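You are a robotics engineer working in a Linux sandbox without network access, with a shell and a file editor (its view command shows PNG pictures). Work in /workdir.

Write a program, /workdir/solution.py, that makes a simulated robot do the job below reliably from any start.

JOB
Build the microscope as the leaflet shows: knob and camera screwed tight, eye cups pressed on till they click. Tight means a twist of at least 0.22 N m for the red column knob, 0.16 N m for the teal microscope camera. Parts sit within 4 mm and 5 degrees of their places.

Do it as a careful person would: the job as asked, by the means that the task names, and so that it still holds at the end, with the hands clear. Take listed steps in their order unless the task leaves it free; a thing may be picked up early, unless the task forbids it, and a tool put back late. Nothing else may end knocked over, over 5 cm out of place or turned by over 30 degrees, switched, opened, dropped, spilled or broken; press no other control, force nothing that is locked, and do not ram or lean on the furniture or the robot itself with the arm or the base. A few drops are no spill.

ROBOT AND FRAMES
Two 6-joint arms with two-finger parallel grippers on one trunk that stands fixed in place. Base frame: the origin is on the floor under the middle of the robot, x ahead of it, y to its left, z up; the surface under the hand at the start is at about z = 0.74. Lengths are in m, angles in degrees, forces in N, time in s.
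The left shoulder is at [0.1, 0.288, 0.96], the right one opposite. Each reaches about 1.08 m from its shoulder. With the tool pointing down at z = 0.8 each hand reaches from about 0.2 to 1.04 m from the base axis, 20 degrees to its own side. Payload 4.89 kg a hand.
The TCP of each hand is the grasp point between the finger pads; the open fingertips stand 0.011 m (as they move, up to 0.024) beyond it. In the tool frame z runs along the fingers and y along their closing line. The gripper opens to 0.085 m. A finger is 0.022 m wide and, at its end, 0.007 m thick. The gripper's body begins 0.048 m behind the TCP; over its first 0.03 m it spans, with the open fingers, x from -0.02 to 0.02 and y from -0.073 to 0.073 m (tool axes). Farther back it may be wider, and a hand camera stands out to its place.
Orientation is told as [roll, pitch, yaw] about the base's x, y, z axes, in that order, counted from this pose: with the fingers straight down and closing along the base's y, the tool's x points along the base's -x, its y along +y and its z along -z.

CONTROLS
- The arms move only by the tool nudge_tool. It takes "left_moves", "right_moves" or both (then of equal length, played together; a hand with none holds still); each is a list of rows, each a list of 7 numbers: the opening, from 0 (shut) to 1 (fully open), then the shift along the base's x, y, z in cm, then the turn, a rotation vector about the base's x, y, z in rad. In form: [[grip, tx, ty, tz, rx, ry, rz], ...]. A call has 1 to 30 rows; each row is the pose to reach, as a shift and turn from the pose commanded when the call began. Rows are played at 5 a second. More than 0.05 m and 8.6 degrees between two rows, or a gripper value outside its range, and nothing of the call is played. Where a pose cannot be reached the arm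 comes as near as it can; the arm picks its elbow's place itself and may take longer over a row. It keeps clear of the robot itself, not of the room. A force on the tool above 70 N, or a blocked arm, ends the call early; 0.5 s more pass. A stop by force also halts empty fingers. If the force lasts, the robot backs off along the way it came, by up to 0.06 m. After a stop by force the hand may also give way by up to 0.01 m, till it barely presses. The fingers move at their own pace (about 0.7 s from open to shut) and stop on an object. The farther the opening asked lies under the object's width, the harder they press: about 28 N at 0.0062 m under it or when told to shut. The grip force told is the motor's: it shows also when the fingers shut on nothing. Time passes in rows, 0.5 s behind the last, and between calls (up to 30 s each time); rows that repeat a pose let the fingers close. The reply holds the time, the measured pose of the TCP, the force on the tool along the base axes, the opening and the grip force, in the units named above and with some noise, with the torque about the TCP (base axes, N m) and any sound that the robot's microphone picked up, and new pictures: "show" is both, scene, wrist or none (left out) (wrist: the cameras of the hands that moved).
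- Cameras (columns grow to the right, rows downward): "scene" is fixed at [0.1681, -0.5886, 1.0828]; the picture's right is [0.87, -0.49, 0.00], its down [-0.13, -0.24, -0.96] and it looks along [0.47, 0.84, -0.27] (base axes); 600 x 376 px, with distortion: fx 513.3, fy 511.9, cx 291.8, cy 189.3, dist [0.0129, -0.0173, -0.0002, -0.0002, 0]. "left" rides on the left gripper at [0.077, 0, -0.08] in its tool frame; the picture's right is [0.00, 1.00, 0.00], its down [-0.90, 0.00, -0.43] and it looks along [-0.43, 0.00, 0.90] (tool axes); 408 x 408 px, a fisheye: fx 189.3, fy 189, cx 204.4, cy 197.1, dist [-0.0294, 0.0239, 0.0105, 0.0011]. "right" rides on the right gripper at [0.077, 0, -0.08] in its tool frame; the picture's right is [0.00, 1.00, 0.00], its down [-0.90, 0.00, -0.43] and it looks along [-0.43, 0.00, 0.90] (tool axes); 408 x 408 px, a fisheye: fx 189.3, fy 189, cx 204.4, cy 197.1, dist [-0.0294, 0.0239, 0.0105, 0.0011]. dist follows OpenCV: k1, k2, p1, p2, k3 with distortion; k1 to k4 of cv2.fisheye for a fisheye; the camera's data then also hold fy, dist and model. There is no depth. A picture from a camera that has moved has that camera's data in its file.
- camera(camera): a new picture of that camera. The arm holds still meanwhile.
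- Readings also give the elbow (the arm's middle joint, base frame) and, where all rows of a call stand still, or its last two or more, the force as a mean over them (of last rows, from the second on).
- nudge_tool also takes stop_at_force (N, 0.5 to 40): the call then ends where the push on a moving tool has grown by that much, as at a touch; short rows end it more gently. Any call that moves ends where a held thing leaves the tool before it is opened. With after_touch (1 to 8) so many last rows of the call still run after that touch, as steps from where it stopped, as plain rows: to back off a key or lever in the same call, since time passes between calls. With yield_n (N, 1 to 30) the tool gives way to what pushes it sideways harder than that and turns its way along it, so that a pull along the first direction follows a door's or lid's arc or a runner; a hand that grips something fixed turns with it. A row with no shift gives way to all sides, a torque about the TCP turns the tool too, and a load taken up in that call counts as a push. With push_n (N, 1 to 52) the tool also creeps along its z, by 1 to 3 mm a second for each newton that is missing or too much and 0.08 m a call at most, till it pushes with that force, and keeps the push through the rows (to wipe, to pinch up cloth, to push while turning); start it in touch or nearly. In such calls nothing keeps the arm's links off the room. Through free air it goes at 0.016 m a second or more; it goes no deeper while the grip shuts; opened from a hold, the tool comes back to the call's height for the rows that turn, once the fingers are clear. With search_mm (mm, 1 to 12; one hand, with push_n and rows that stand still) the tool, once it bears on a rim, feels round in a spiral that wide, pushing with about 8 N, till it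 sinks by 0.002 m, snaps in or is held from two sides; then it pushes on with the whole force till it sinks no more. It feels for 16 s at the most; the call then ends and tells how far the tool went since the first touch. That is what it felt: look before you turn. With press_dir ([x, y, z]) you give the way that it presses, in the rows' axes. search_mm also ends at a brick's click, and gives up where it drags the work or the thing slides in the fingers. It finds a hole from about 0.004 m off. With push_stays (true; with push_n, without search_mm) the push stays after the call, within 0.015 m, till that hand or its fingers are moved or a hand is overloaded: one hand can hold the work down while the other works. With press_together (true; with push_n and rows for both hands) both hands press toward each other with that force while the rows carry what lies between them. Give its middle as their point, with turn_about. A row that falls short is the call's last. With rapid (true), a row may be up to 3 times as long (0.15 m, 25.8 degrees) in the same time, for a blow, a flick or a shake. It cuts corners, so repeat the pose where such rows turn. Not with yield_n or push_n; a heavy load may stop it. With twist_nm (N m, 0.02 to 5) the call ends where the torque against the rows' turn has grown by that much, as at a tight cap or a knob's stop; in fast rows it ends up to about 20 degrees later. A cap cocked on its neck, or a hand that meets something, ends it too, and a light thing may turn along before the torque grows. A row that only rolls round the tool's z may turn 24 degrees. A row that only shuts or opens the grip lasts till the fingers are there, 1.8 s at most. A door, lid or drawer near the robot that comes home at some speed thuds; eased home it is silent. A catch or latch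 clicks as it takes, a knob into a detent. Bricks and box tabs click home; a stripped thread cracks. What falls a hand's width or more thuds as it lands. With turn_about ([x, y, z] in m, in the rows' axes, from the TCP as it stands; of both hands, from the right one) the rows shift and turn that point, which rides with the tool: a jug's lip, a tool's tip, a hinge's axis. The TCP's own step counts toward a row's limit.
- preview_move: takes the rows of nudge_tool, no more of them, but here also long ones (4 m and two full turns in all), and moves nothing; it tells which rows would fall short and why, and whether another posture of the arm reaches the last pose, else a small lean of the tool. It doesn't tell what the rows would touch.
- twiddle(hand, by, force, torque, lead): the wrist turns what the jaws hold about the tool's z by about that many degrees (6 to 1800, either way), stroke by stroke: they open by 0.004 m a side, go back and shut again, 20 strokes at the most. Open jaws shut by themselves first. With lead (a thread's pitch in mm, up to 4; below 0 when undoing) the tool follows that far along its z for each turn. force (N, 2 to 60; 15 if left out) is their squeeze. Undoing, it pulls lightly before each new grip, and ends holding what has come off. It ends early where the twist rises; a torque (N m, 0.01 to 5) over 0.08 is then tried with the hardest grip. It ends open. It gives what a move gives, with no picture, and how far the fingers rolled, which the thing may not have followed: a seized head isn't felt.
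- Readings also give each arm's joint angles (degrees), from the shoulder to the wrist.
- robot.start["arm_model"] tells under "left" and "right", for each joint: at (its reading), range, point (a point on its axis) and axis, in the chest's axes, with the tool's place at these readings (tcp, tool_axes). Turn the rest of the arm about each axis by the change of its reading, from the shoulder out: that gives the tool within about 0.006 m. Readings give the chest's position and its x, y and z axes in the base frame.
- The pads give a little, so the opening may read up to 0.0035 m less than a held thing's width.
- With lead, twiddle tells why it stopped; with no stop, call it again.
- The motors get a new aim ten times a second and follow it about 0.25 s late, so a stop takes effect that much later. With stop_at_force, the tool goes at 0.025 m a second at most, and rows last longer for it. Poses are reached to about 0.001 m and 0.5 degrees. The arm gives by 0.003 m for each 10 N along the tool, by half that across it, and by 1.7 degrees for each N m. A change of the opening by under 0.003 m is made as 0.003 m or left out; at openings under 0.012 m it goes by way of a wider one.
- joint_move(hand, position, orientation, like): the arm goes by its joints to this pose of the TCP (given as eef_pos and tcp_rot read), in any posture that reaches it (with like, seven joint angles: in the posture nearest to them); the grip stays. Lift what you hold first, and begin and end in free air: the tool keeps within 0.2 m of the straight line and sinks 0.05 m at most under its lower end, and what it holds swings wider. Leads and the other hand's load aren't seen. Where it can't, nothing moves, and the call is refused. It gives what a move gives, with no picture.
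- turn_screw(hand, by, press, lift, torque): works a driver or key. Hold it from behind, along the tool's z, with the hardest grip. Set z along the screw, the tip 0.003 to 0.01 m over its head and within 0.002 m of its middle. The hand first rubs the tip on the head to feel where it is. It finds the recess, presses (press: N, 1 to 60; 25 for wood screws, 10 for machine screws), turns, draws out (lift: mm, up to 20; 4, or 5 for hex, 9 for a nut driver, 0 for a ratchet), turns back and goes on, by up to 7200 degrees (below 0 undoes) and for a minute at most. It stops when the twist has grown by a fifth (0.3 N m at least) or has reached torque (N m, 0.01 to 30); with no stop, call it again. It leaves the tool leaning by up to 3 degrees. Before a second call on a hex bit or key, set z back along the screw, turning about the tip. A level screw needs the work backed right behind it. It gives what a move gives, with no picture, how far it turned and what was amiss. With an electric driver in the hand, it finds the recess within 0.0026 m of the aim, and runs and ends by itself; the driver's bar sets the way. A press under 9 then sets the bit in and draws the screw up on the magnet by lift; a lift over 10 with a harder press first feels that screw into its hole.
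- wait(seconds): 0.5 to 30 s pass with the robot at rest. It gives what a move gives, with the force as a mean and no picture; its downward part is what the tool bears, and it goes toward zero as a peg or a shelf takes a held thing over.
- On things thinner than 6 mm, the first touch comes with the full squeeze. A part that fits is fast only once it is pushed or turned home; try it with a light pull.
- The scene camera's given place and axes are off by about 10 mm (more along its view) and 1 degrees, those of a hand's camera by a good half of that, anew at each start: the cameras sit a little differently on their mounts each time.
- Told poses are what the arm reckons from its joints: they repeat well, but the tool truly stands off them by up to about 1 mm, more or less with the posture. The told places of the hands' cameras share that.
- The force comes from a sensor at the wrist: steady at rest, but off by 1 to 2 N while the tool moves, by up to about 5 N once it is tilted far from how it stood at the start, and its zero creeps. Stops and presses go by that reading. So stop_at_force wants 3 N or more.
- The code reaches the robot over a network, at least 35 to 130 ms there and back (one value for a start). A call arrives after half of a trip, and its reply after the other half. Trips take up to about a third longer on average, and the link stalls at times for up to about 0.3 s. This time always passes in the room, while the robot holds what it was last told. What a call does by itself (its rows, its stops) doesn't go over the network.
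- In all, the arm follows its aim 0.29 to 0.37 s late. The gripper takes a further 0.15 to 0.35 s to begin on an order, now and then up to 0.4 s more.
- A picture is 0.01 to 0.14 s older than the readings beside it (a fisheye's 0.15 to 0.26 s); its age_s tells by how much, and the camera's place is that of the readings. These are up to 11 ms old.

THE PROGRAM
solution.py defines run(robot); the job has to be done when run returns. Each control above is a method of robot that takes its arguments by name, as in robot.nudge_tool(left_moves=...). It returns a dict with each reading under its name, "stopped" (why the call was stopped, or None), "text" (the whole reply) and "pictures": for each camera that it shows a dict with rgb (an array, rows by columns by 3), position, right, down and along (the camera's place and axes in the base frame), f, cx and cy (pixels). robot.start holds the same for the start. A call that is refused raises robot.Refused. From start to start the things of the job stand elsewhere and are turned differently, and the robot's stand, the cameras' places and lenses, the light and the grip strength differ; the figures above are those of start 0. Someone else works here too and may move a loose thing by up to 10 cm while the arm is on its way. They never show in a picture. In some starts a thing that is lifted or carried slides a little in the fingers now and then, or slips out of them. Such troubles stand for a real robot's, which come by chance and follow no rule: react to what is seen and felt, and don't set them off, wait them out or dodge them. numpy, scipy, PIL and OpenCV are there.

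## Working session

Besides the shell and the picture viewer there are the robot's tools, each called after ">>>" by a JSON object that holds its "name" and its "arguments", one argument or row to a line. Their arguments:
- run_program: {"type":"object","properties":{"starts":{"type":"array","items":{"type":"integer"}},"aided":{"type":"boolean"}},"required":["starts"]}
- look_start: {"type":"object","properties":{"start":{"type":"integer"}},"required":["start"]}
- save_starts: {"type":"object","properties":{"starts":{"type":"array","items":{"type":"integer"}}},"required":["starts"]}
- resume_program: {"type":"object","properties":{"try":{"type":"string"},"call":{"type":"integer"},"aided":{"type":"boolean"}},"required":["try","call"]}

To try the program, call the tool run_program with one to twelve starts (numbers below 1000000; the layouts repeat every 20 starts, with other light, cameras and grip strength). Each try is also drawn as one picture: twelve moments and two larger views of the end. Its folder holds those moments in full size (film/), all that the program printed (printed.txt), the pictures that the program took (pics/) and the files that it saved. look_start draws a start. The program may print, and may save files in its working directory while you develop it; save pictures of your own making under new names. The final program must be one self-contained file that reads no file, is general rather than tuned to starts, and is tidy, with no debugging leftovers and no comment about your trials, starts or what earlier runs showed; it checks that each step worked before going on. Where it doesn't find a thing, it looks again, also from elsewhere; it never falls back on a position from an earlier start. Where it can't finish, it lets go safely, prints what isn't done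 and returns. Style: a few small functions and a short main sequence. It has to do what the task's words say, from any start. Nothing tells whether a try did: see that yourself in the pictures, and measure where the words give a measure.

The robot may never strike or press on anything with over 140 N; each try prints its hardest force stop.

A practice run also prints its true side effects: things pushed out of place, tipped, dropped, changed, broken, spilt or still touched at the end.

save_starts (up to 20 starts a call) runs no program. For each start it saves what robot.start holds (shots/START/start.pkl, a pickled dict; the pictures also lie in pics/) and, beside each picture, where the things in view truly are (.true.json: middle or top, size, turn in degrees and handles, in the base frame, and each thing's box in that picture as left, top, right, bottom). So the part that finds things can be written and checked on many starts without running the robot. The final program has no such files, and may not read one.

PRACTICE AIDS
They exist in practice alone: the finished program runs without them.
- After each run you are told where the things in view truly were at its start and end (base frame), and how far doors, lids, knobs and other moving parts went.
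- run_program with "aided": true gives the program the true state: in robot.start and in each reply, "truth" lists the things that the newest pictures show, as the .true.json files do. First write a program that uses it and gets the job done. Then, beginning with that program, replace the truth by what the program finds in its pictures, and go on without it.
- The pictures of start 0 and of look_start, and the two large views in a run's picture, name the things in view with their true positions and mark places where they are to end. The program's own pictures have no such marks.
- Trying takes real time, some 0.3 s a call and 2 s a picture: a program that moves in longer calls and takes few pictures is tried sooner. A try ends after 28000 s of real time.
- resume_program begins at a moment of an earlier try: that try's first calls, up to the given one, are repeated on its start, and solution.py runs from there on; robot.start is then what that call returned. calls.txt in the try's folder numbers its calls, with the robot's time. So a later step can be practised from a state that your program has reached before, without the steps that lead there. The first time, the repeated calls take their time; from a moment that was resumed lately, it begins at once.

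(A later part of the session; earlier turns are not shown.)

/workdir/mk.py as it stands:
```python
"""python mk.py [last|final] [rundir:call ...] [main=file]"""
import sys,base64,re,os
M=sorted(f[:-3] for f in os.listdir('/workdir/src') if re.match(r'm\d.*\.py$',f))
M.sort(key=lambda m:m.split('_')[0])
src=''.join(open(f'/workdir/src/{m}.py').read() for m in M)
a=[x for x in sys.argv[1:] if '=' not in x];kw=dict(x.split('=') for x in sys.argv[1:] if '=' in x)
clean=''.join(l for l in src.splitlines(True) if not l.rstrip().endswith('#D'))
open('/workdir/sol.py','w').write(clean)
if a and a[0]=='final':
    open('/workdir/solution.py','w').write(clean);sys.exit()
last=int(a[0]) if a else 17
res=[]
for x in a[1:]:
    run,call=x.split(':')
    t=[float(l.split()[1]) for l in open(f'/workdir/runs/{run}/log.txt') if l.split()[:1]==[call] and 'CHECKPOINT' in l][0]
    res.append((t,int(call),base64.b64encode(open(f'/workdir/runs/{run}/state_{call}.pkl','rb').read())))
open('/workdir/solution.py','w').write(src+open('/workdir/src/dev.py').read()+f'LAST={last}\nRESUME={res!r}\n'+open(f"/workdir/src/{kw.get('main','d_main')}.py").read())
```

```bash
cd /workdir && cut -c1-260 runs/030_start301/log.txt | tail -70; ls runs/030_start301 | head -60
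```

```text
 498 1282.2 CHECKPOINT ==== eye cup
 507 1302.6 again eye cup 0.45 [0.49 0.17] [467.37 175.32 740.00] 0.00 [-41.27 -38.54 0.00 -1.46 12.06 13.06]
 507 1302.6 plan 0.04 left eye cup [0.00 0.00 27.36 0.00 0.00 0.00] 33.80  0.00 30.55
 509 1308.9 rival 104.61 103.96 [0.02 -0.01 0.00 0.00 -0.00 14.99]
 509 1308.9 before grasp 0.81 [-0.21 0.72 0.00 -0.00 -0.00 0.00]
 512 1316.3 STOPPED stopped in row 2 (left hand): the held thing left the tool; the commanded pose is now the measured one 32.00
 513 1317.5 gripped None 32.30 [1.40] [0.10 -0.20 0.60 -0.01 0.00 0.00] [-0.14 -0.35 0.66 -0.24 -0.14 -0.19]
 516 1322.7 hold 0.74 98.37 [-0.96 0.92] loose 0.65 94.24 [0.07 0.96 -1.28 0.00 -0.23 0.00] 32.30 
 516 1322.7 stack 0.58 [0.02 -0.41 -0.01 -0.07 0.00 -0.11]
 516 1322.7 host 0.51 [0.22 -0.46 -0.01 -0.07 0.00 -0.11]
 519 1329.9 lower -5 at [0.80 -0.41 -3.88 -0.07 -0.24 -0.00] [0.10 -2.00 4.90 0.02 0.09 0.06] 
 524 1340.0 press 20 [0.73 -0.06 -2.02] [0.40 -1.10 4.10 0.04 0.29 0.03]
 526 1344.7 press 25 [1.12 0.01 -2.13] [-2.80 -1.30 3.50 0.05 0.23 0.04]
 531 1356.2 TROUBLE the eye cup did not click
 531 1356.2 CHECKPOINT ==== eye cup
 532 1358.4 SOUND heard: thud, thud, thud
 532 1358.4 STOPPED heard: thud, thud, thud | stopped in row 8 (left hand): the held thing left the tool; the commanded pose is now the measured one 31.70
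 532 1358.4 HEARD heard: thud, thud, thud | stopped in row 8 (left hand): the held thing left the tool; the commanded pose is now the measured one [-14.66 356.37 276.91 0.30 0.40 -0.24]
 533 1358.4 has load Match(share=np.float32(0.026979621), count=np.float32(4.1818414))
 534 1358.4 TROUBLE the eye cup slipped out of the hand
 534 1358.4 CHECKPOINT ==== eye cup
 543 1378.1 again eye cup 0.45 [0.18 0.13 0.09 0.07 0.05 0.03 0.01 0.00 0.00 0.00 0.22 0.13] [713.20 290.05 809.54] 92.65 [246.72 113.49 69.54 14.20 -104.53 -101.04]
 552 1417.5 again eye cup 0.45 [0.14 0.14 0.12 0.09 0.08 0.06 0.03 0.03 0.00 0.00 0.14 0.10] [581.82 303.96 966.70] 113.63 [115.34 127.40 226.70 38.19 -65.09 -91.15]
 561 1466.1 again eye cup 0.45 [0.14 0.11 0.10 0.09 0.09 0.08 0.08 0.07 0.06 0.06 0.06 0.04 0.02 0.01 0.00 0.00 0.00 0.00 0.00 0.00 0.20 0.08] [687.71 331.24 932.53] 114.07 [221.22 154.68 192.53 -4.53 -84.10 -123.09]
 570 1520.2 again eye cup 0.45 [0.20 0.12 0.12 0.12 0.11 0.09 0.09 0.09 0.08 0.08 0.07 0.07 0.06 0.04 0.04 0.03 0.00 0.00 0.00 0.00 0.18 0.16] [671.05 326.75 890.79] 90.08 [204.56 150.18 150.79 90.20 -6.32 17.57]
 579 1570.7 again eye cup 0.45 [0.15 0.11 0.11 0.10 0.10 0.10 0.09 0.09 0.09 0.09 0.08 0.07 0.06 0.04 0.01 0.00 0.00 0.00 0.00 0.00 0.15 0.07] [666.41 339.38 890.68] 88.55 [199.92 162.81 150.68 2.02 -115.47 -108.40]
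 605 1664.0 again eye cup 0.45 [0.10 0.10 0.09 0.09 0.08 0.08 0.08 0.08 0.07 0.07 0.07 0.07 0.07 0.06 0.06 0.06 0.00 0.00 0.00 0.00 0.12 0.09] [646.75 331.55 858.10] 107.85 [180.26 154.99 118.10 71.94 -11.27 24.21]
 605 1664.0 plan 0.04 left eye cup [0.00 0.00 27.36 0.00 0.00 0.00] 33.80  0.00 30.55
 607 1700.7 rival 103.66 103.18 [-0.05 0.06 0.00 0.00 0.00 30.00]
 607 1700.7 before grasp 0.80 [0.26 0.21 0.00 0.00 0.00 0.00]
 610 1707.4 gripped None 32.00 [0.80] [0.00 -0.30 1.30 -0.04 0.06 0.02] [-0.24 -0.11 -0.74 -0.17 0.10 0.10]
 613 1713.8 hold 0.64 86.76 [-0.62 0.66] loose 0.58 80.15 [0.10 1.01 -0.96 0.00 -0.33 -0.00] 32.00 
 613 1713.8 stack 0.61 [0.12 -0.18 -0.07 -0.02 0.00 -0.03]
 613 1713.8 host 0.46 [0.09 -0.15 -0.07 -0.02 0.00 -0.03]
 616 1720.8 lower -5 at [0.68 0.22 -3.55 0.10 -0.27 0.10] [-0.70 -2.90 3.70 0.05 0.15 0.08] 
 621 1730.5 SOUND heard: snap
 621 1730.5 press 20 [1.47 -0.22 -2.06] [-1.00 -1.10 3.40 0.12 0.07 0.11]
 623 1732.2 on seat 1 0.68 [0.66 -0.43 -0.57 0.50 0.63 -0.00]
 623 1732.2 released 0.68 [0.72 -0.55 -0.00 0.04 0.05 0.00]
 623 1732.2 CHECKPOINT ==== eye cup
 623 1732.2 Traceback (most recent call last):
  File "solution.py", line 1727, in dev_run
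    body(_R, world)
    ~~~~^^^^^^^^^^^
  File "solution.py", line 1741, in body
    build(world, step)
    ~~~~~^^^^^^^^^^^^^
  File "solution.py", line 1627, in build
    plan = choose(world, step, host.pose @ step.seat, attempt % 6 > 2)
  File "solution.py", line 1585, in choose
    raise Defeat(f"the {step.part} is out of reach")
<run_path>.Defeat: the eye cup is out of reach

calls.txt
film
film.png
log.txt
pics
printed.txt
snaps.pkl
solution.py
state_498.pkl
state_531.pkl
state_534.pkl
state_623.pkl
```

View /workdir/runs/030_start301/film.png

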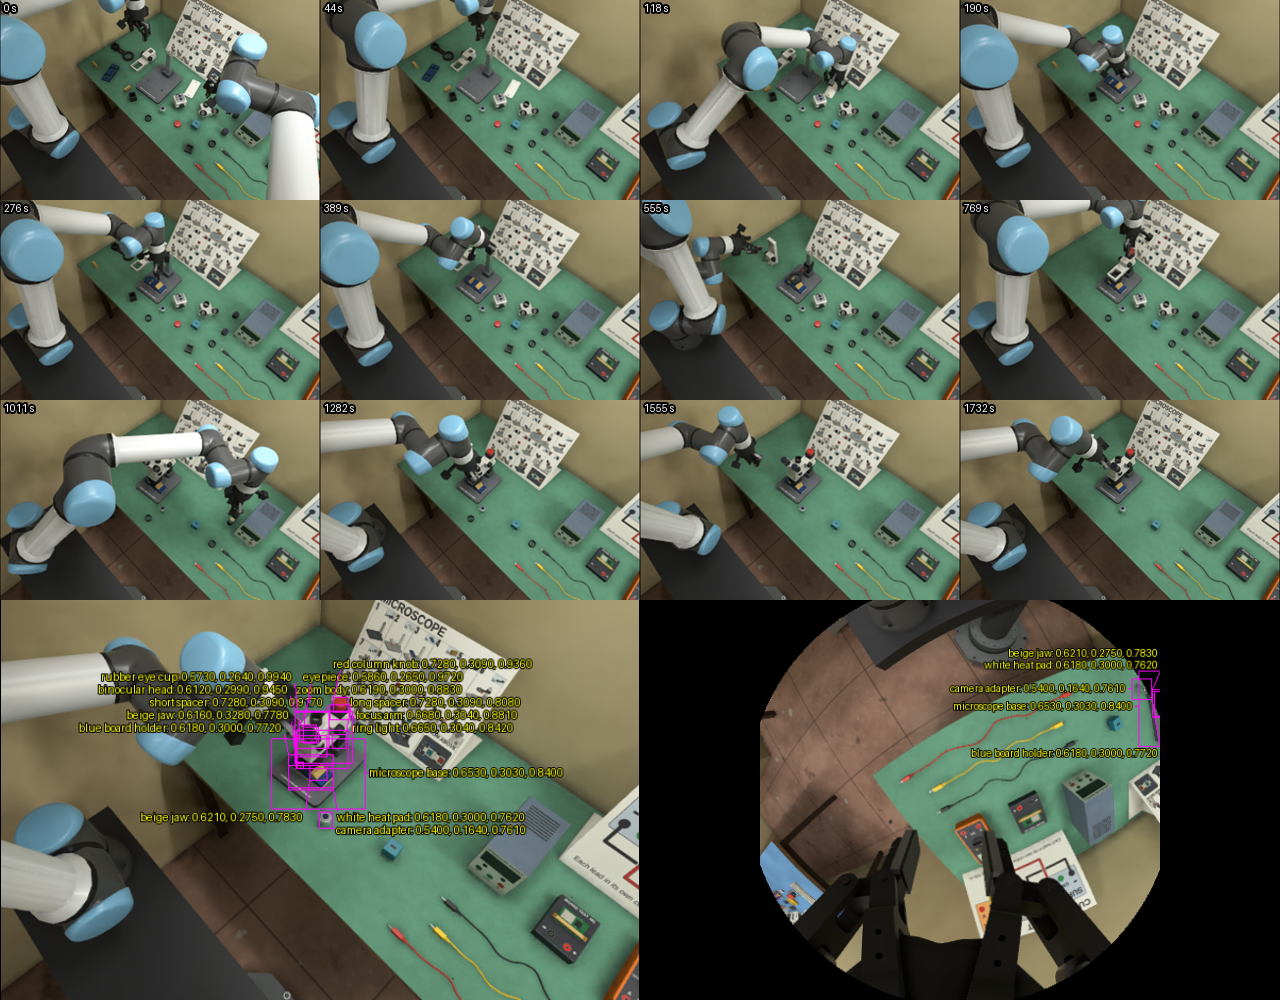

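```bash
cd /workdir && awk '$1>=519 && $1<=534' runs/030_start301/calls.txt | cut -c1-330; grep -n -E "SOUND|STOPPED|TROUBLE" runs/027_start301/log.txt | cut -c1-200; cat src/dev.py | head -80
```

```text
519 1329.9 s nudge_tool
520 1331.9 s nudge_tool
521 1333.8 s nudge_tool
522 1335.2 s nudge_tool
523 1336.6 s nudge_tool
524 1340.0 s nudge_tool
525 1341.2 s nudge_tool
526 1344.7 s nudge_tool
527 1346.5 s nudge_tool
528 1348.0 s nudge_tool
529 1352.1 s nudge_tool
530 1353.6 s nudge_tool
531 1356.2 s nudge_tool
532 1358.4 s nudge_tool
533 1358.5 s camera
534 1358.7 s camera
46:  71  187.8 TROUBLE dropped
52:  86  221.0 TROUBLE the hand did not get hold of the jaw
67: 121  298.7 SOUND heard: thud
70: 121  298.7 TROUBLE dropped
111: 193  465.0 SOUND heard: thud
114: 193  465.0 TROUBLE dropped
138: 240  605.4 TROUBLE the hand did not get hold of the short spacer
158: 280  696.6 TROUBLE dropped
195: 375  918.0 STOPPED stopped in row 4 (left hand): the held thing left the tool; the commanded pose is now the measured one 25.60
196: 375  918.0 TROUBLE the head slipped out of the hand
214: 406 1000.6 SOUND heard: thud
217: 406 1000.6 TROUBLE dropped
250: 463 1195.8 SOUND heard: thud
253: 463 1195.8 TROUBLE dropped
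272: 498 1282.2 SOUND heard: thud
275: 498 1282.2 TROUBLE dropped
281: 512 1316.1 STOPPED stopped in row 2 (left hand): the held thing left the tool; the commanded pose is now the measured one 32.30
289: 528 1345.4 STOPPED stopped in row 3 (left hand): the held thing left the tool; the commanded pose is now the measured one 25.90
291: 533 1357.1 TROUBLE the eye cup did not click
293: 534 1360.7 SOUND heard: thud
302: 554 1402.2 STOPPED stopped in row 2 (left hand): the held thing left the tool; the commanded pose is now the measured one 32.00
310: 570 1432.2 STOPPED stopped in row 3 (left hand): the held thing left the tool; the commanded pose is now the measured one 26.20
312: 575 1443.8 TROUBLE the eye cup did not click
328: 606 1537.3 TROUBLE the eye cup did not click
335: 618 1590.3 STOPPED stopped in row 2 (left hand): the held thing left the tool; the commanded pose is now the measured one 33.30
345: 641 1667.9 STOPPED stopped in row 2 (left hand): the held thing left the tool; the commanded pose is now the measured one 31.70
353: 657 1697.9 STOPPED stopped in row 3 (left hand): the held thing left the tool; the commanded pose is now the measured one 25.60
355: 662 1709.5 TROUBLE the eye cup did not click
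375: 701 1842.9 SOUND heard: snap
394: 728 1930.0 SOUND heard: thud
399: 740 1956.4 TROUBLE the eye cup did not click
419: 809 2162.7 TROUBLE the eye cup did not click
426: 821 2215.2 STOPPED stopped in row 2 (left hand): the held thing left the tool; the commanded pose is now the measured one 32.00
439: 846 2268.2 SOUND heard: snap
448: 856 2286.7 SOUND heard: thud
451: 856 2286.7 TROUBLE dropped
458: 872 2323.3 STOPPED stopped in row 5 (left hand): the held thing left the tool; the commanded pose is now the measured one 0.00
459: 872 2323.3 TROUBLE the adapter slipped out of the hand


import pickle, time, traceback, base64, os
_LOG = open("log.txt", "w")
_SNAPS = []
class Counting:
    def __init__(self, robot, n=0):
        self._r, self.n, self.start, self.Refused, self.last = robot, n, robot.start, robot.Refused, robot.start
    def __getattr__(self, k):
        f = getattr(self._r, k)
        def call(**a):
            self.n += 1
            r = f(**a)
            if "time" in r: self.last = r
            for l in r.get("text", "").splitlines():
                if l.startswith("heard"): log("SOUND", l)
            return r
        return call
_R = None
def fmt(a):
    if isinstance(a, np.ndarray):
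        if a.shape == (4, 4): a = difference(SAME, a)
        return "[" + " ".join(f"{v:.2f}" for v in a.ravel()) + "]"
    return f"{a:.2f}" if isinstance(a, (float, np.floating)) else str(a)
def log(*a):
    print(f"{_R.n:4d} {_R.last.get('time', 0):6.1f}", *map(fmt, a), file=_LOG, flush=True)
def feel(arm):
    return np.r_[arm.read("ft_force"), arm.read("torque")]
def heard(arm):
    L = [l for l in arm.reply["text"].splitlines() if not l.startswith(("left_", "right_", "chest", "time", "left joints", "right joints"))]
    return " | ".join(l[:110] for l in L).replace("the force on the tool changed by as much as was asked; the commanded pose now ","F")
def state(world):
    T = world.things
    return dict(bench=world.bench, room=[(t.name, t.pose, [tuple(p) for p in t.shape]) for t in world.room],
                things=[(t.name, t.pose) for t in T], built=[T.index(t) for t in world.built],
                usual=[t.usual for t in T], missing=[i for i, t in enumerate(T) if t.missing], grasps=[(a.grasp and tuple(a.grasp), a.source) for a in world.arms],
                builder=world.arms.index(world.builder),
                arms=[(a.mount, a.opening, T.index(a.load) if a.load else None, a.hold) for a in world.arms])
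def restore(robot, s):
    w = World.__new__(World)
    w.confirmed, w.tried = set(), []
    w.robot, w.arms, w.views, w.bench = robot, [Arm(robot, "left"), Arm(robot, "right")], [], s["bench"]
    w.room = [Thing(n, p, [Prism(*q) for q in sh]) for n, p, sh in s["room"]]
    w.things = [Thing(n, p) for n, p in s["things"]]
    for t, u in zip(w.things, s.get("usual", ())): t.usual = u
    for i in s.get("missing", ()): w.things[i].missing = True
    for a, (g, source) in zip(w.arms, s.get("grasps", ())): a.grasp, a.source = g and Grasp(*g[:5]), source
    w.built, w.builder = [w.things[i] for i in s["built"]], w.arms[s["builder"]]
    for a, t in zip(w.arms, s["arms"]):
        a.mount, a.opening, load, a.hold = t[0], *t[-3:]
        a.load = None if load is None else w.things[load]
    w.arms[0].snaps = sum(t.name == "eye cup" for t in w.built)
    for a in w.arms: a.berth = max([a.pose_of([z * a.side, 270, 440, 0, 0, 0]) for z in range(30, -70, -10)], key=lambda p: min(25, w.gap(a.body(p, 85))))
    return w
def snap(world, view, tag):
    _SNAPS.append(dict(tag=tag, n=_R.n, picture=view.lens, hand=view.arm.name, tool=view.tool, width=view.width,
                       state=state(world), truth=_R.last.get("truth")))
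def checkpoint(world, tag):
    pickle.dump(state(world), open(f"state_{_R.n}.pkl", "wb"))
    log("CHECKPOINT", tag)
def dev_run(robot, body, resume=None):
    global _R
    resume = min(resume, key=lambda r: abs(r[0] - robot.start["time"]))[1:] if resume and robot.start["time"] > 0 else None
    _R = Counting(robot, resume[0] if resume else 0)
    world = restore(_R, pickle.loads(base64.b64decode(resume[1]))) if resume else None
    try:
        body(_R, world)
    except Exception:
        log(traceback.format_exc())
        print(traceback.format_exc()[-500:])
    pickle.dump(_SNAPS, open("snaps.pkl", "wb"))
    print("calls", _R.n, "cpu", round(time.process_time()), "MB", __import__("resource").getrusage(0).ru_maxrss // 1024)
```

```bash
cd /workdir && sed -n 36,66p runs/027_start301/log.txt | cut -c1-220; cat src/d_inject.py; cat t_seat.py; ls runs | tr '\n' ' '
```

```text
  57  158.4 stack 0.69 [-0.43 0.02 0.00 0.00 0.00 -0.06]
  60  165.4 lower -3 at [0.02 -0.21 -0.00 -0.00 0.00 0.12] [0.00 0.10 4.50 0.22 0.19 0.03] 
  63  169.3 on seat 1 0.91 [0.31 -0.20 -0.11 -0.25 -0.66 -0.09]
  63  169.3 released 0.91 [0.24 -0.18 -0.02 -0.04 -0.23 -0.01]
  63  169.3 CHECKPOINT ==== jaw
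  63  169.3 plan 0.01 left jaw [0.00 0.00 38.45 0.00 0.00 90.00] 16  0.00 0.24
  65  175.0 rival 91.96 91.98 [0.00 -0.00 0.00 -0.00 -0.00 -179.99]
  65  175.0 before grasp 0.68 [0.31 0.12 0.00 0.00 0.00 -0.16]
  68  182.0 gripped None 16.00 [27.80] [0.00 -0.20 0.40 0.02 0.00 0.02] [-0.03 0.94 -0.05 -0.30 0.00 0.04]
  71  187.8 DROPPED jaw 12 9 rel base [29.15 -35.63 54.80] slant 0.32
  71  187.8 TROUBLE dropped
  71  187.8 CHECKPOINT ==== jaw
  80  207.3 on seat 4 0.52 [0.87 0.07 1.51 0.07 1.70 -0.06]
  80  207.3 plan 0.00 left jaw [0.00 0.00 38.45 0.00 0.00 90.00] 16  1.46 0.24
  82  212.7 before grasp 0.38 [-0.52 0.23 0.00 -0.00 -0.00 0.36]
  84  217.9 gripped stopped in row 5 (left hand): the force on the tool changed by as much as was asked; the commanded pose now lies on the row's line, as far along as the tool got 28.50 [1.40] [-0.40 0.90 -0.10 0.05 0.0
  86  221.0 TROUBLE the hand did not get hold of the jaw
  86  221.0 CHECKPOINT ==== jaw
  95  240.4 on seat 4 0.55 [1.13 -0.28 1.88 0.15 1.47 0.28]
  95  240.4 plan 1.12 left jaw [0.00 0.00 37.14 0.00 0.00 0.00] 40  1.24 0.24
  97  243.6 before grasp 0.48 [0.15 -1.35 0.00 0.00 0.00 -0.15]
 100  251.1 gripped None 40.00 [27.70] [0.30 -0.20 -0.20 -0.02 0.04 0.03] [-0.54 0.08 -0.19 0.05 -0.11 0.11]
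 101  252.9 lower -3 at [2.50 -0.15 1.78 0.15 1.47 -0.06] [0.30 0.00 0.80 -0.02 0.02 0.02] stopped in row 6 (left hand): 
 104  256.4 on seat 1 0.60 [0.02 0.03 6.61 -0.27 0.05 0.07]
 113  278.0 on seat 5 0.56 [1.06 -0.16 1.65 -0.18 1.47 0.08]
 113  278.0 released 0.44 [0.03 -0.18 0.00 -0.00 -0.00 0.04]
 113  278.0 CHECKPOINT ==== jaw
 113  278.0 plan 1.08 left jaw [-0.00 -3.20 39.98 7.85 -7.85 89.75] 16  0.00 0.24
 115  285.9 rival 96.55 96.58 [-0.00 -0.01 0.00 0.00 0.00 179.92]
 115  285.9 before grasp 0.72 [-0.25 -0.01 0.00 0.00 0.00 0.43]
 118  292.8 gripped None 16.00 [27.50] [0.00 0.00 0.20 0.01 0.03 0.01] [-0.21 -0.09 -0.32 -0.08 0.20 -0.01]
_aim, _rng, _done = aim, None, set()
def aim(world, arm, host, seat, depth):
    global _rng
    _rng = _rng or np.random.default_rng(int(abs(world.built[0].pose[0, 3] * 1000)))
    if len(world.built) not in _done:
        _done.add(len(world.built))
        if _rng.uniform() < 0.6:
            poses = world.route(arm, host.pose @ seat @ shift(z=depth + HOVER) @ inv(arm.hold)) or []
            row = int(_rng.integers(4, 14))
            arm.play(poses[:row])
            part, arm.load = arm.load, None
            where = arm.pose @ arm.hold
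            part.pose, part.missing = where.copy(), True
            part.pose[2, 3] = TABLE
            grip(arm, min(85, arm.width + 16))
            log("DROPPED", part.name, row, len(poses), "rel base", difference(SAME, inv(world.built[0].pose) @ where)[:3], "slant", slant(where))
            raise Trouble("dropped")
    return _aim(world, arm, host, seat, depth)
def body(robot, world):
    if world is None:
        world = World(robot)
        survey(world)
        pickle.dump([dict(v.lens, hand=v.arm.name, tool=v.tool, width=v.width) for v in world.views], open("views.pkl", "wb"))
    for step in STEPS[len(world.built) - 1:LAST]:
        build(world, step)
    checkpoint(world, "end")
    if LAST == 17:
        clear_off(world)
def run(robot):
    dev_run(robot, body, RESUME)
import sys,re,glob,time
from rv import *
from st import *
for run in sys.argv[1:]:
  for d in sorted(glob.glob(f'runs/{run}*')):
    r=d[5:]; step=None
    for l in open(d+'/log.txt'):
        if 'CHECKPOINT ====' in l: name=l.split('==== ')[1].strip(); c0=int(l.split()[0])
        m=re.match(r'\s*(\d+)\s+\S+ on seat ([45]) (\S+) (.*)',l)
        if not m: continue
        n=int(m[1]); w=state_at(r,c0); V=views(r,w,n-9,n)[-int(m[2]):]
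        step=STEPS[len(w.built)-1]; seat=host_of(w,step).pose@step.seat
        cands=[p for p in w.named(name) if p not in w.built]; part=min(cands,key=lambda p:norm((p.pose-seat)[:2,3]))
        others=set(w.things)-set(cands); best=None
        t=time.time()
        trial=Thing(name,seat); match=refit(trial,V,others,[seat,seat@shift(z=6)],(1,1,3,2,2,2),(4,3,2,1.5),seat)
        out=[]
        for ang in (15,30):
            riv=Thing(name,seat); m2=refit(riv,V,others,[seat@p for p in leanings(riv,SAME,ang)],ANYHOW,(4,2.5,1.5))
            out.append(f'{m2.count/match.count:.2f} {m2.share/match.share:.2f} {slant(inv(seat)@riv.pose):.0f}')
        print(r,n,name,m[3],f'{match.share:.2f} {match.count:.0f}',out,f'{time.time()-t:.0f}s',flush=True)
002_start12 004_start118 005_start118 006_start118 007_start100 007_start102 007_start106 007_start107 007_start108 007_start110 007_start111 007_start112 007_start113 007_start119 008_start107 008_start112 008_start113 009_start100 009_start101 009_start103 009_start111 010_start100 010_start101 010_start111 011_start111 012_start101 012_start111 013_start111 014_start101 014_start102 014_start104 014_start112 015_start104 016_start102 016_start104 016_start105 016_start109 016_start114 016_start115 016_start116 016_start117 017_start104 017_start109 017_start115 017_start116 018_start200 018_start201 018_start202 018_start203 018_start206 018_start216 018_start217 018_start219 019_start219 020_start219 021_start204 021_start205 021_start207 021_start208 021_start209 021_start210 021_start211 021_start212 021_start213 021_start214 021_start215 021_start218 022_start301 022_start303 022_start309 022_start312 022_start313 022_start318 023_start309 024_start309 025_start309 026_start309 027_start301 027_start303 027_start305 027_start312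 027_start316 027_start318 028_start316 029_start312 030_start301 
```

```bash
cd /workdir && export OMP_NUM_THREADS=1 OPENBLAS_NUM_THREADS=1 && python mk.py 17 && tail -15 solution.py | cut -c1-200; df -h /workdir | tail -1
```

```text
    print("calls", _R.n, "cpu", round(time.process_time()), "MB", __import__("resource").getrusage(0).ru_maxrss // 1024)
LAST=17
RESUME=[]
def body(robot, world):
    if world is None:
        world = World(robot)
        survey(world)
        pickle.dump([dict(v.lens, hand=v.arm.name, tool=v.tool, width=v.width) for v in world.views], open("views.pkl", "wb"))
    for step in STEPS[len(world.built) - 1:LAST]:
        build(world, step)
    checkpoint(world, "end")
    if LAST == 17:
        clear_off(world)
def run(robot):
    dev_run(robot, body, RESUME)
/dev/vda        252G  5.7G   76G   7% /
```

>>> {"name": "run_program", "arguments": {
  "starts": [400,401,402,403,406,416,417,419,404,405,407,408]
}}

```text
start 400: the program ran to its end; ended at 1570 s after 535 calls; force stops 0; side effects: none; picture: runs/031_start400/film.png
truly, at the start (base frame, m): microscope base middle [0.675, 0.242, 0.84], turned -90.0 degrees; white heat pad middle [0.78, 0.055, 0.744], turned -96.0 degrees; blue board holder middle [0.551, 0.409, 0.746], turned -31.0 degrees; beige jaw middle [0.743, 0.645, 0.752], turned 121.0 degrees; beige jaw middle [0.542, 0.534, 0.752], turned -46.0 degrees; long spacer middle [0.668, -0.056, 0.76], turned -36.0 degrees; ring light middle [0.717, 0.558, 0.754], turned -84.0 degrees; focus arm middle [0.727, 0.408, 0.765], turned -73.0 degrees; short spacer middle [0.598, 0.11, 0.751], turned 127.0 degrees; zoom body middle [0.688, 0.044, 0.782], turned -125.0 degrees; binocular head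 middle [0.859, -0.09, 0.77], turned 105.0 degrees; eyepiece middle [0.83, 0.282, 0.764], turned 171.0 degrees; eyepiece middle [0.758, -0.045, 0.764], turned 26.0 degrees; camera adapter middle [0.506, -0.09, 0.761], turned 7.0 degrees; red column knob middle [0.528, 0.032, 0.748], turned -89.0 degrees; rubber eye cup middle [0.6, -0.168, 0.747], turned 172.0 degrees
truly, at the end (base frame, m): microscope base middle [0.675, 0.242, 0.84], turned -90.0 degrees; white heat pad middle [0.64, 0.243, 0.762], turned 90.0 degrees; blue board holder middle [0.64, 0.243, 0.772], turned -90.0 degrees; beige jaw middle [0.64, 0.271, 0.778], turned 90.0 degrees; beige jaw middle [0.64, 0.215, 0.778], turned -90.0 degrees; long spacer middle [0.75, 0.242, 0.808], turned -90.0 degrees; ring light middle [0.687, 0.242, 0.841], turned -90.0 degrees; focus arm middle [0.69, 0.242, 0.88], turned -90.0 degrees; short spacer middle [0.75, 0.242, 0.917], turned -180.0 degrees; binocular head middle [0.634, 0.243, 0.944], turned -90.0 degrees; eyepiece middle [0.603, 0.212, 0.97], turned 170.0 degrees; eyepiece middle [0.603, 0.274, 0.97], turned 12.0 degrees; red column knob middle [0.75, 0.242, 0.936], turned -106.0 degrees; rubber eye cup middle [0.59, 0.274, 0.992], turned -131.0 degrees; rubber eye cup middle [0.59, 0.212, 0.992], turned -173.0 degrees; teal microscope camera middle [0.658, 0.243, 1.003], turned -90.0 degrees
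head: the head slipped out of the hand
eyepiece: the hand did not get hold of the eyepiece
calls 535 cpu 472 MB 625

start 401: the simulator could not run this start; take another

start 402: the program ran to its end; ended at 1300 s after 491 calls; force stops 0; side effects: none; picture: runs/031_start402/film.png
truly, at the start (base frame, m): microscope base middle [0.719, 0.249, 0.84], turned -95.0 degrees; white heat pad middle [0.859, 0.079, 0.744], turned 35.0 degrees; blue board holder middle [0.624, 0.533, 0.746], turned 49.0 degrees; beige jaw middle [0.723, 0.561, 0.752], turned -178.0 degrees; beige jaw middle [0.617, 0.638, 0.752], turned -178.0 degrees; long spacer middle [0.578, 0.406, 0.76], turned 53.0 degrees; ring light middle [0.844, 0.564, 0.754], turned 179.0 degrees; focus arm middle [0.738, 0.408, 0.765], turned -87.0 degrees; short spacer middle [0.589, 0.112, 0.751], turned -134.0 degrees; zoom body middle [0.582, 0.024, 0.782], turned 173.0 degrees; binocular head middle [0.947, -0.124, 0.77], turned 41.0 degrees; eyepiece middle [0.683, -0.045, 0.764], turned -142.0 degrees; eyepiece middle [0.557, -0.121, 0.764], turned -119.0 degrees; camera adapter middle [0.761, 0.047, 0.761], turned 1.0 degrees; red column knob middle [0.83, -0.148, 0.748], turned -158.0 degrees; rubber eye cup middle [0.542, 0.18, 0.747], turned 119.0 degrees
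truly, at the end (base frame, m): microscope base middle [0.719, 0.249, 0.84], turned -95.0 degrees; white heat pad middle [0.684, 0.252, 0.762], turned 85.0 degrees; blue board holder middle [0.683, 0.252, 0.772], turned 85.0 degrees; beige jaw middle [0.681, 0.224, 0.778], turned 86.0 degrees; beige jaw middle [0.686, 0.279, 0.778], turned 85.0 degrees; long spacer middle [0.793, 0.242, 0.808], turned -5.0 degrees; ring light middle [0.731, 0.248, 0.842], turned -95.0 degrees; focus arm middle [0.734, 0.248, 0.881], turned -95.0 degrees; short spacer middle [0.794, 0.242, 0.917], turned 175.0 degrees; zoom body middle [0.684, 0.252, 0.883], turned -95.0 degrees; binocular head middle [0.678, 0.253, 0.945], turned -95.0 degrees; eyepiece middle [0.645, 0.225, 0.972], turned -113.0 degrees; eyepiece middle [0.651, 0.287, 0.972], turned -82.0 degrees; red column knob middle [0.793, 0.242, 0.936], turned 160.0 degrees; rubber eye cup middle [0.633, 0.226, 0.993], turned 124.0 degrees; rubber eye cup middle [0.639, 0.288, 0.994], turned -123.0 degrees
eyepiece: the eyepiece did not go in
camera: something is not as it was
calls 491 cpu 150 MB 314

start 403: the simulator could not run this start; take another

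start 406: the program ran to its end; ended at 1065 s after 428 calls; force stops 0; side effects: none; picture: runs/031_start406/film.png
truly, at the start (base frame, m): microscope base middle [0.708, 0.337, 0.84], turned -92.0 degrees; white heat pad middle [0.81, 0.126, 0.744], turned -86.0 degrees; blue board holder middle [0.609, 0.626, 0.746], turned -164.0 degrees; beige jaw middle [0.566, 0.728, 0.752], turned -95.0 degrees; beige jaw middle [0.497, 0.591, 0.752], turned -166.0 degrees; long spacer middle [0.729, 0.145, 0.76], turned -94.0 degrees; ring light middle [0.807, 0.677, 0.754], turned -177.0 degrees; focus arm middle [0.676, 0.511, 0.765], turned 99.0 degrees; short spacer middle [0.672, 0.038, 0.751], turned -89.0 degrees; zoom body middle [0.535, 0.41, 0.782], turned -80.0 degrees; binocular head middle [0.847, -0.017, 0.77], turned -76.0 degrees; eyepiece middle [0.646, 0.103, 0.764], turned 10.0 degrees; eyepiece middle [0.553, 0.1, 0.764], turned 58.0 degrees; camera adapter middle [0.497, 0.139, 0.761], turned 146.0 degrees; red column knob middle [0.732, 0.054, 0.748], turned 98.0 degrees; rubber eye cup middle [0.561, -0.084, 0.747], turned -101.0 degrees
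truly, at the end (base frame, m): microscope base middle [0.708, 0.337, 0.84], turned -92.0 degrees; white heat pad middle [0.673, 0.339, 0.762], turned 88.0 degrees; blue board holder middle [0.673, 0.338, 0.772], turned -92.0 degrees; beige jaw middle [0.672, 0.31, 0.778], turned 88.0 degrees; long spacer middle [0.782, 0.334, 0.808], turned -92.0 degrees; ring light middle [0.72, 0.336, 0.842], turned -92.0 degrees; focus arm middle [0.723, 0.336, 0.881], turned -91.0 degrees; short spacer middle [0.783, 0.334, 0.917], turned -1.0 degrees; zoom body middle [0.673, 0.337, 0.883], turned -91.0 degrees; binocular head middle [0.667, 0.338, 0.945], turned -91.0 degrees; eyepiece middle [0.636, 0.307, 0.972], turned 26.0 degrees; eyepiece middle [0.638, 0.369, 0.972], turned 87.0 degrees; red column knob middle [0.783, 0.334, 0.936], turned 41.0 degrees; rubber eye cup middle [0.624, 0.308, 0.994], turned -80.0 degrees; rubber eye cup middle [0.625, 0.37, 0.994], turned -54.0 degrees; teal microscope camera middle [0.691, 0.337, 1.005], turned -92.0 degrees
jaw: the hand did not get hold of the jaw
calls 428 cpu 119 MB 319

start 416: the program ran to its end; ended at 1161 s after 453 calls; force stops 0; side effects: none; picture: runs/031_start416/film.png
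truly, at the start (base frame, m): microscope base middle [0.757, 0.297, 0.84], turned -95.0 degrees; white heat pad middle [0.922, 0.101, 0.744], turned -93.0 degrees; blue board holder middle [0.647, 0.474, 0.746], turned -22.0 degrees; beige jaw middle [0.741, 0.666, 0.752], turned -54.0 degrees; beige jaw middle [0.615, 0.613, 0.752], turned -92.0 degrees; long spacer middle [0.936, 0.286, 0.76], turned -95.0 degrees; ring light middle [0.778, 0.592, 0.754], turned -87.0 degrees; focus arm middle [0.83, 0.46, 0.765], turned -101.0 degrees; short spacer middle [0.799, -0.069, 0.751], turned -21.0 degrees; zoom body middle [0.761, 0.133, 0.782], turned 124.0 degrees; binocular head middle [0.913, -0.064, 0.77], turned -155.0 degrees; eyepiece middle [0.858, 0.081, 0.764], turned 32.0 degrees; eyepiece middle [0.63, 0.055, 0.764], turned -20.0 degrees; camera adapter middle [0.643, 0.148, 0.761], turned 72.0 degrees; red column knob middle [0.58, 0.113, 0.748], turned 161.0 degrees; rubber eye cup middle [0.556, -0.023, 0.747], turned -126.0 degrees
truly, at the end (base frame, m): microscope base middle [0.757, 0.297, 0.84], turned -95.0 degrees; white heat pad middle [0.722, 0.3, 0.762], turned -95.0 degrees; blue board holder middle [0.722, 0.3, 0.772], turned 85.0 degrees; beige jaw middle [0.719, 0.272, 0.778], turned 85.0 degrees; beige jaw middle [0.724, 0.328, 0.778], turned -94.0 degrees; ring light middle [0.769, 0.296, 0.842], turned -95.0 degrees; focus arm middle [0.773, 0.296, 0.881], turned -95.0 degrees; short spacer middle [0.832, 0.291, 0.917], turned -5.0 degrees; zoom body middle [0.723, 0.301, 0.883], turned -95.0 degrees; binocular head middle [0.717, 0.301, 0.945], turned -95.0 degrees; eyepiece middle [0.684, 0.273, 0.972], turned 47.0 degrees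; eyepiece middle [0.69, 0.335, 0.972], turned 5.0 degrees; red column knob middle [0.832, 0.291, 0.936], turned 49.0 degrees; rubber eye cup middle [0.671, 0.274, 0.994], turned -110.0 degrees; rubber eye cup middle [0.677, 0.336, 0.994], turned -174.0 degrees; teal microscope camera middle [0.742, 0.299, 1.005], turned -95.0 degrees
ring light: the ring light slipped out of the hand
adapter: the adapter slipped out of the hand
calls 453 cpu 217 MB 475

start 417: the simulator could not run this start; take another

start 419: the program ran to its end; ended at 1137 s after 457 calls; force stops 0; side effects: none; picture: runs/031_start419/film.png
truly, at the start (base frame, m): microscope base middle [0.766, 0.245, 0.84], turned -94.0 degrees; white heat pad middle [1.034, -0.012, 0.744], turned -75.0 degrees; blue board holder middle [0.578, 0.39, 0.746], turned 116.0 degrees; beige jaw middle [0.631, 0.547, 0.752], turned 36.0 degrees; beige jaw middle [0.623, 0.279, 0.752], turned -8.0 degrees; long spacer middle [0.54, 0.224, 0.76], turned -45.0 degrees; ring light middle [0.81, 0.55, 0.754], turned -21.0 degrees; focus arm middle [0.737, 0.393, 0.765], turned -89.0 degrees; short spacer middle [0.639, -0.102, 0.751], turned -83.0 degrees; zoom body middle [0.69, 0.059, 0.782], turned -111.0 degrees; binocular head middle [0.811, -0.058, 0.77], turned 85.0 degrees; eyepiece middle [0.825, -0.169, 0.764], turned 61.0 degrees; eyepiece middle [0.695, -0.1, 0.764], turned 63.0 degrees; camera adapter middle [0.603, 0.215, 0.761], turned -18.0 degrees; red column knob middle [0.608, 0.134, 0.748], turned -7.0 degrees; rubber eye cup middle [0.833, 0.045, 0.747], turned 47.0 degrees
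truly, at the end (base frame, m): microscope base middle [0.766, 0.245, 0.84], turned -94.0 degrees; white heat pad middle [0.731, 0.246, 0.762], turned 87.0 degrees; blue board holder middle [0.731, 0.247, 0.772], turned -94.0 degrees; beige jaw middle [0.734, 0.275, 0.778], turned 86.0 degrees; beige jaw middle [0.73, 0.218, 0.778], turned -93.0 degrees; long spacer middle [0.841, 0.24, 0.808], turned -94.0 degrees; ring light middle [0.778, 0.244, 0.842], turned -94.0 degrees; focus arm middle [0.781, 0.244, 0.881], turned -94.0 degrees; short spacer middle [0.841, 0.239, 0.917], turned -94.0 degrees; zoom body middle [0.732, 0.247, 0.883], turned -94.0 degrees; binocular head middle [0.725, 0.247, 0.945], turned -94.0 degrees; eyepiece middle [0.697, 0.28, 0.972], turned 100.0 degrees; eyepiece middle [0.693, 0.218, 0.972], turned 102.0 degrees; red column knob middle [0.841, 0.24, 0.936], turned -96.0 degrees; rubber eye cup middle [0.685, 0.281, 0.994], turned -21.0 degrees; rubber eye cup middle [0.681, 0.219, 0.994], turned -146.0 degrees
camera: something is not as it was
calls 457 cpu 144 MB 319

start 404: the program ran to its end; ended at 1090 s after 452 calls; force stops 0; side effects: none; picture: runs/031_start404/film.png
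truly, at the start (base frame, m): microscope base middle [0.591, 0.344, 0.84], turned -94.0 degrees; white heat pad middle [0.695, 0.165, 0.744], turned -91.0 degrees; blue board holder middle [0.458, 0.547, 0.746], turned -61.0 degrees; beige jaw middle [0.465, 0.671, 0.752], turned 0.0 degrees; beige jaw middle [0.408, 0.382, 0.752], turned 111.0 degrees; long spacer middle [0.506, -0.076, 0.76], turned 16.0 degrees; ring light middle [0.796, 0.681, 0.754], turned 79.0 degrees; focus arm middle [0.631, 0.515, 0.765], turned -78.0 degrees; short spacer middle [0.383, 0.132, 0.751], turned -168.0 degrees; zoom body middle [0.589, 0.187, 0.782], turned -109.0 degrees; binocular head middle [0.81, -0.007, 0.77], turned 30.0 degrees; eyepiece middle [0.489, 0.049, 0.764], turned -19.0 degrees; eyepiece middle [0.688, -0.038, 0.764], turned 29.0 degrees; camera adapter middle [0.414, 0.231, 0.761], turned 160.0 degrees; red column knob middle [0.546, 0.008, 0.748], turned 168.0 degrees; rubber eye cup middle [0.423, 0.005, 0.747], turned 147.0 degrees
truly, at the end (base frame, m): microscope base middle [0.591, 0.345, 0.84], turned -94.0 degrees; white heat pad middle [0.557, 0.348, 0.762], turned 86.0 degrees; blue board holder middle [0.556, 0.347, 0.772], turned -95.0 degrees; beige jaw middle [0.559, 0.375, 0.778], turned -95.0 degrees; beige jaw middle [0.554, 0.319, 0.778], turned 85.0 degrees; long spacer middle [0.666, 0.338, 0.808], turned -4.0 degrees; ring light middle [0.603, 0.344, 0.842], turned -95.0 degrees; focus arm middle [0.606, 0.343, 0.881], turned -95.0 degrees; short spacer middle [0.667, 0.339, 0.917], turned 176.0 degrees; zoom body middle [0.557, 0.348, 0.883], turned -95.0 degrees; binocular head middle [0.551, 0.348, 0.945], turned -95.0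 degrees; eyepiece middle [0.518, 0.32, 0.972], turned 22.0 degrees; eyepiece middle [0.523, 0.382, 0.972], turned 85.0 degrees; camera adapter middle [0.576, 0.346, 0.969], turned 70.0 degrees; red column knob middle [0.666, 0.339, 0.936], turned 149.0 degrees; rubber eye cup middle [0.506, 0.321, 0.993], turned -174.0 degrees
long spacer: the long spacer slipped out of the hand
calls 452 cpu 122 MB 319

start 405: the program ran to its end; ended at 1096 s after 431 calls; force stops 0; side effects: none; picture: runs/031_start405/film.png
truly, at the start (base frame, m): microscope base middle [0.563, 0.285, 0.84], turned -93.0 degrees; white heat pad middle [0.745, 0.279, 0.744], turned -74.0 degrees; blue board holder middle [0.489, 0.468, 0.746], turned -94.0 degrees; beige jaw middle [0.428, 0.556, 0.752], turned -91.0 degrees; beige jaw middle [0.503, 0.657, 0.752], turned -64.0 degrees; long spacer middle [0.399, 0.465, 0.76], turned -14.0 degrees; ring light middle [0.645, 0.621, 0.754], turned 121.0 degrees; focus arm middle [0.667, 0.476, 0.765], turned -97.0 degrees; short spacer middle [0.506, -0.021, 0.751], turned 78.0 degrees; zoom body middle [0.552, 0.132, 0.782], turned -79.0 degrees; binocular head middle [0.835, -0.02, 0.77], turned -51.0 degrees; eyepiece middle [0.459, 0.114, 0.764], turned -91.0 degrees; eyepiece middle [0.679, 0.155, 0.764], turned -92.0 degrees; camera adapter middle [0.744, 0.379, 0.761], turned -168.0 degrees; red column knob middle [0.4, 0.071, 0.748], turned -12.0 degrees; rubber eye cup middle [0.466, 0.054, 0.747], turned -163.0 degrees
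truly, at the end (base frame, m): microscope base middle [0.563, 0.285, 0.84], turned -93.0 degrees; white heat pad middle [0.529, 0.286, 0.762], turned 87.0 degrees; blue board holder middle [0.528, 0.286, 0.772], turned -92.0 degrees; beige jaw middle [0.527, 0.258, 0.778], turned -92.0 degrees; ring light middle [0.575, 0.284, 0.842], turned -93.0 degrees; focus arm middle [0.579, 0.284, 0.881], turned -93.0 degrees; short spacer middle [0.639, 0.281, 0.917], turned 87.0 degrees; zoom body middle [0.529, 0.286, 0.883], turned 87.0 degrees; binocular head middle [0.523, 0.287, 0.945], turned -93.0 degrees; eyepiece middle [0.491, 0.257, 0.972], turned -80.0 degrees; eyepiece middle [0.494, 0.319, 0.972], turned -142.0 degrees; red column knob middle [0.638, 0.281, 0.936], turned -97.0 degrees; rubber eye cup middle [0.482, 0.32, 0.993], turned -118.0 degrees; rubber eye cup middle [0.479, 0.258, 0.993], turned -143.0 degrees; teal microscope camera middle [0.548, 0.286, 1.004], turned 87.0 degrees
eyepiece: the hand did not get hold of the eyepiece
calls 431 cpu 131 MB 319

start 407: the program ran to its end; ended at 1059 s after 445 calls; force stops 0; side effects: none; picture: runs/031_start407/film.png
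truly, at the start (base frame, m): microscope base middle [0.806, 0.38, 0.84], turned -88.0 degrees; white heat pad middle [0.833, 0.128, 0.744], turned -94.0 degrees; blue board holder middle [0.598, 0.453, 0.746], turned -82.0 degrees; beige jaw middle [0.627, 0.627, 0.752], turned 173.0 degrees; beige jaw middle [0.633, 0.696, 0.752], turned -55.0 degrees; long spacer middle [0.708, 0.195, 0.76], turned -131.0 degrees; ring light middle [0.859, 0.689, 0.754], turned -152.0 degrees; focus arm middle [0.73, 0.54, 0.765], turned -94.0 degrees; short spacer middle [0.711, -0.067, 0.751], turned 77.0 degrees; zoom body middle [0.632, 0.311, 0.782], turned 63.0 degrees; binocular head middle [1.034, 0.03, 0.77], turned 157.0 degrees; eyepiece middle [0.744, 0.111, 0.764], turned 55.0 degrees; eyepiece middle [0.604, 0.136, 0.764], turned 167.0 degrees; camera adapter middle [0.931, 0.105, 0.761], turned 98.0 degrees; red column knob middle [0.78, -0.051, 0.748], turned 73.0 degrees; rubber eye cup middle [0.665, 0.097, 0.747], turned -35.0 degrees
truly, at the end (base frame, m): microscope base middle [0.806, 0.38, 0.84], turned -88.0 degrees; white heat pad middle [0.771, 0.379, 0.762], turned 92.0 degrees; blue board holder middle [0.771, 0.378, 0.772], turned -88.0 degrees; beige jaw middle [0.772, 0.35, 0.778], turned 92.0 degrees; beige jaw middle [0.77, 0.406, 0.778], turned 92.0 degrees; long spacer middle [0.881, 0.382, 0.808], turned -178.0 degrees; ring light middle [0.818, 0.38, 0.842], turned -88.0 degrees; focus arm middle [0.821, 0.381, 0.881], turned -88.0 degrees; short spacer middle [0.881, 0.382, 0.917], turned -178.0 degrees; zoom body middle [0.771, 0.379, 0.883], turned 92.0 degrees; binocular head middle [0.765, 0.378, 0.945], turned -88.0 degrees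; eyepiece middle [0.734, 0.409, 0.972], turned 89.0 degrees; eyepiece middle [0.736, 0.346, 0.972], turned -178.0 degrees; camera adapter middle [0.79, 0.379, 0.969], turned 77.0 degrees; red column knob middle [0.881, 0.382, 0.936], turned 42.0 degrees; rubber eye cup middle [0.723, 0.346, 0.993], turned -17.0 degrees
long spacer: something is not as it was
calls 445 cpu 127 MB 319

start 408: the simulator could not run this start; take another
```

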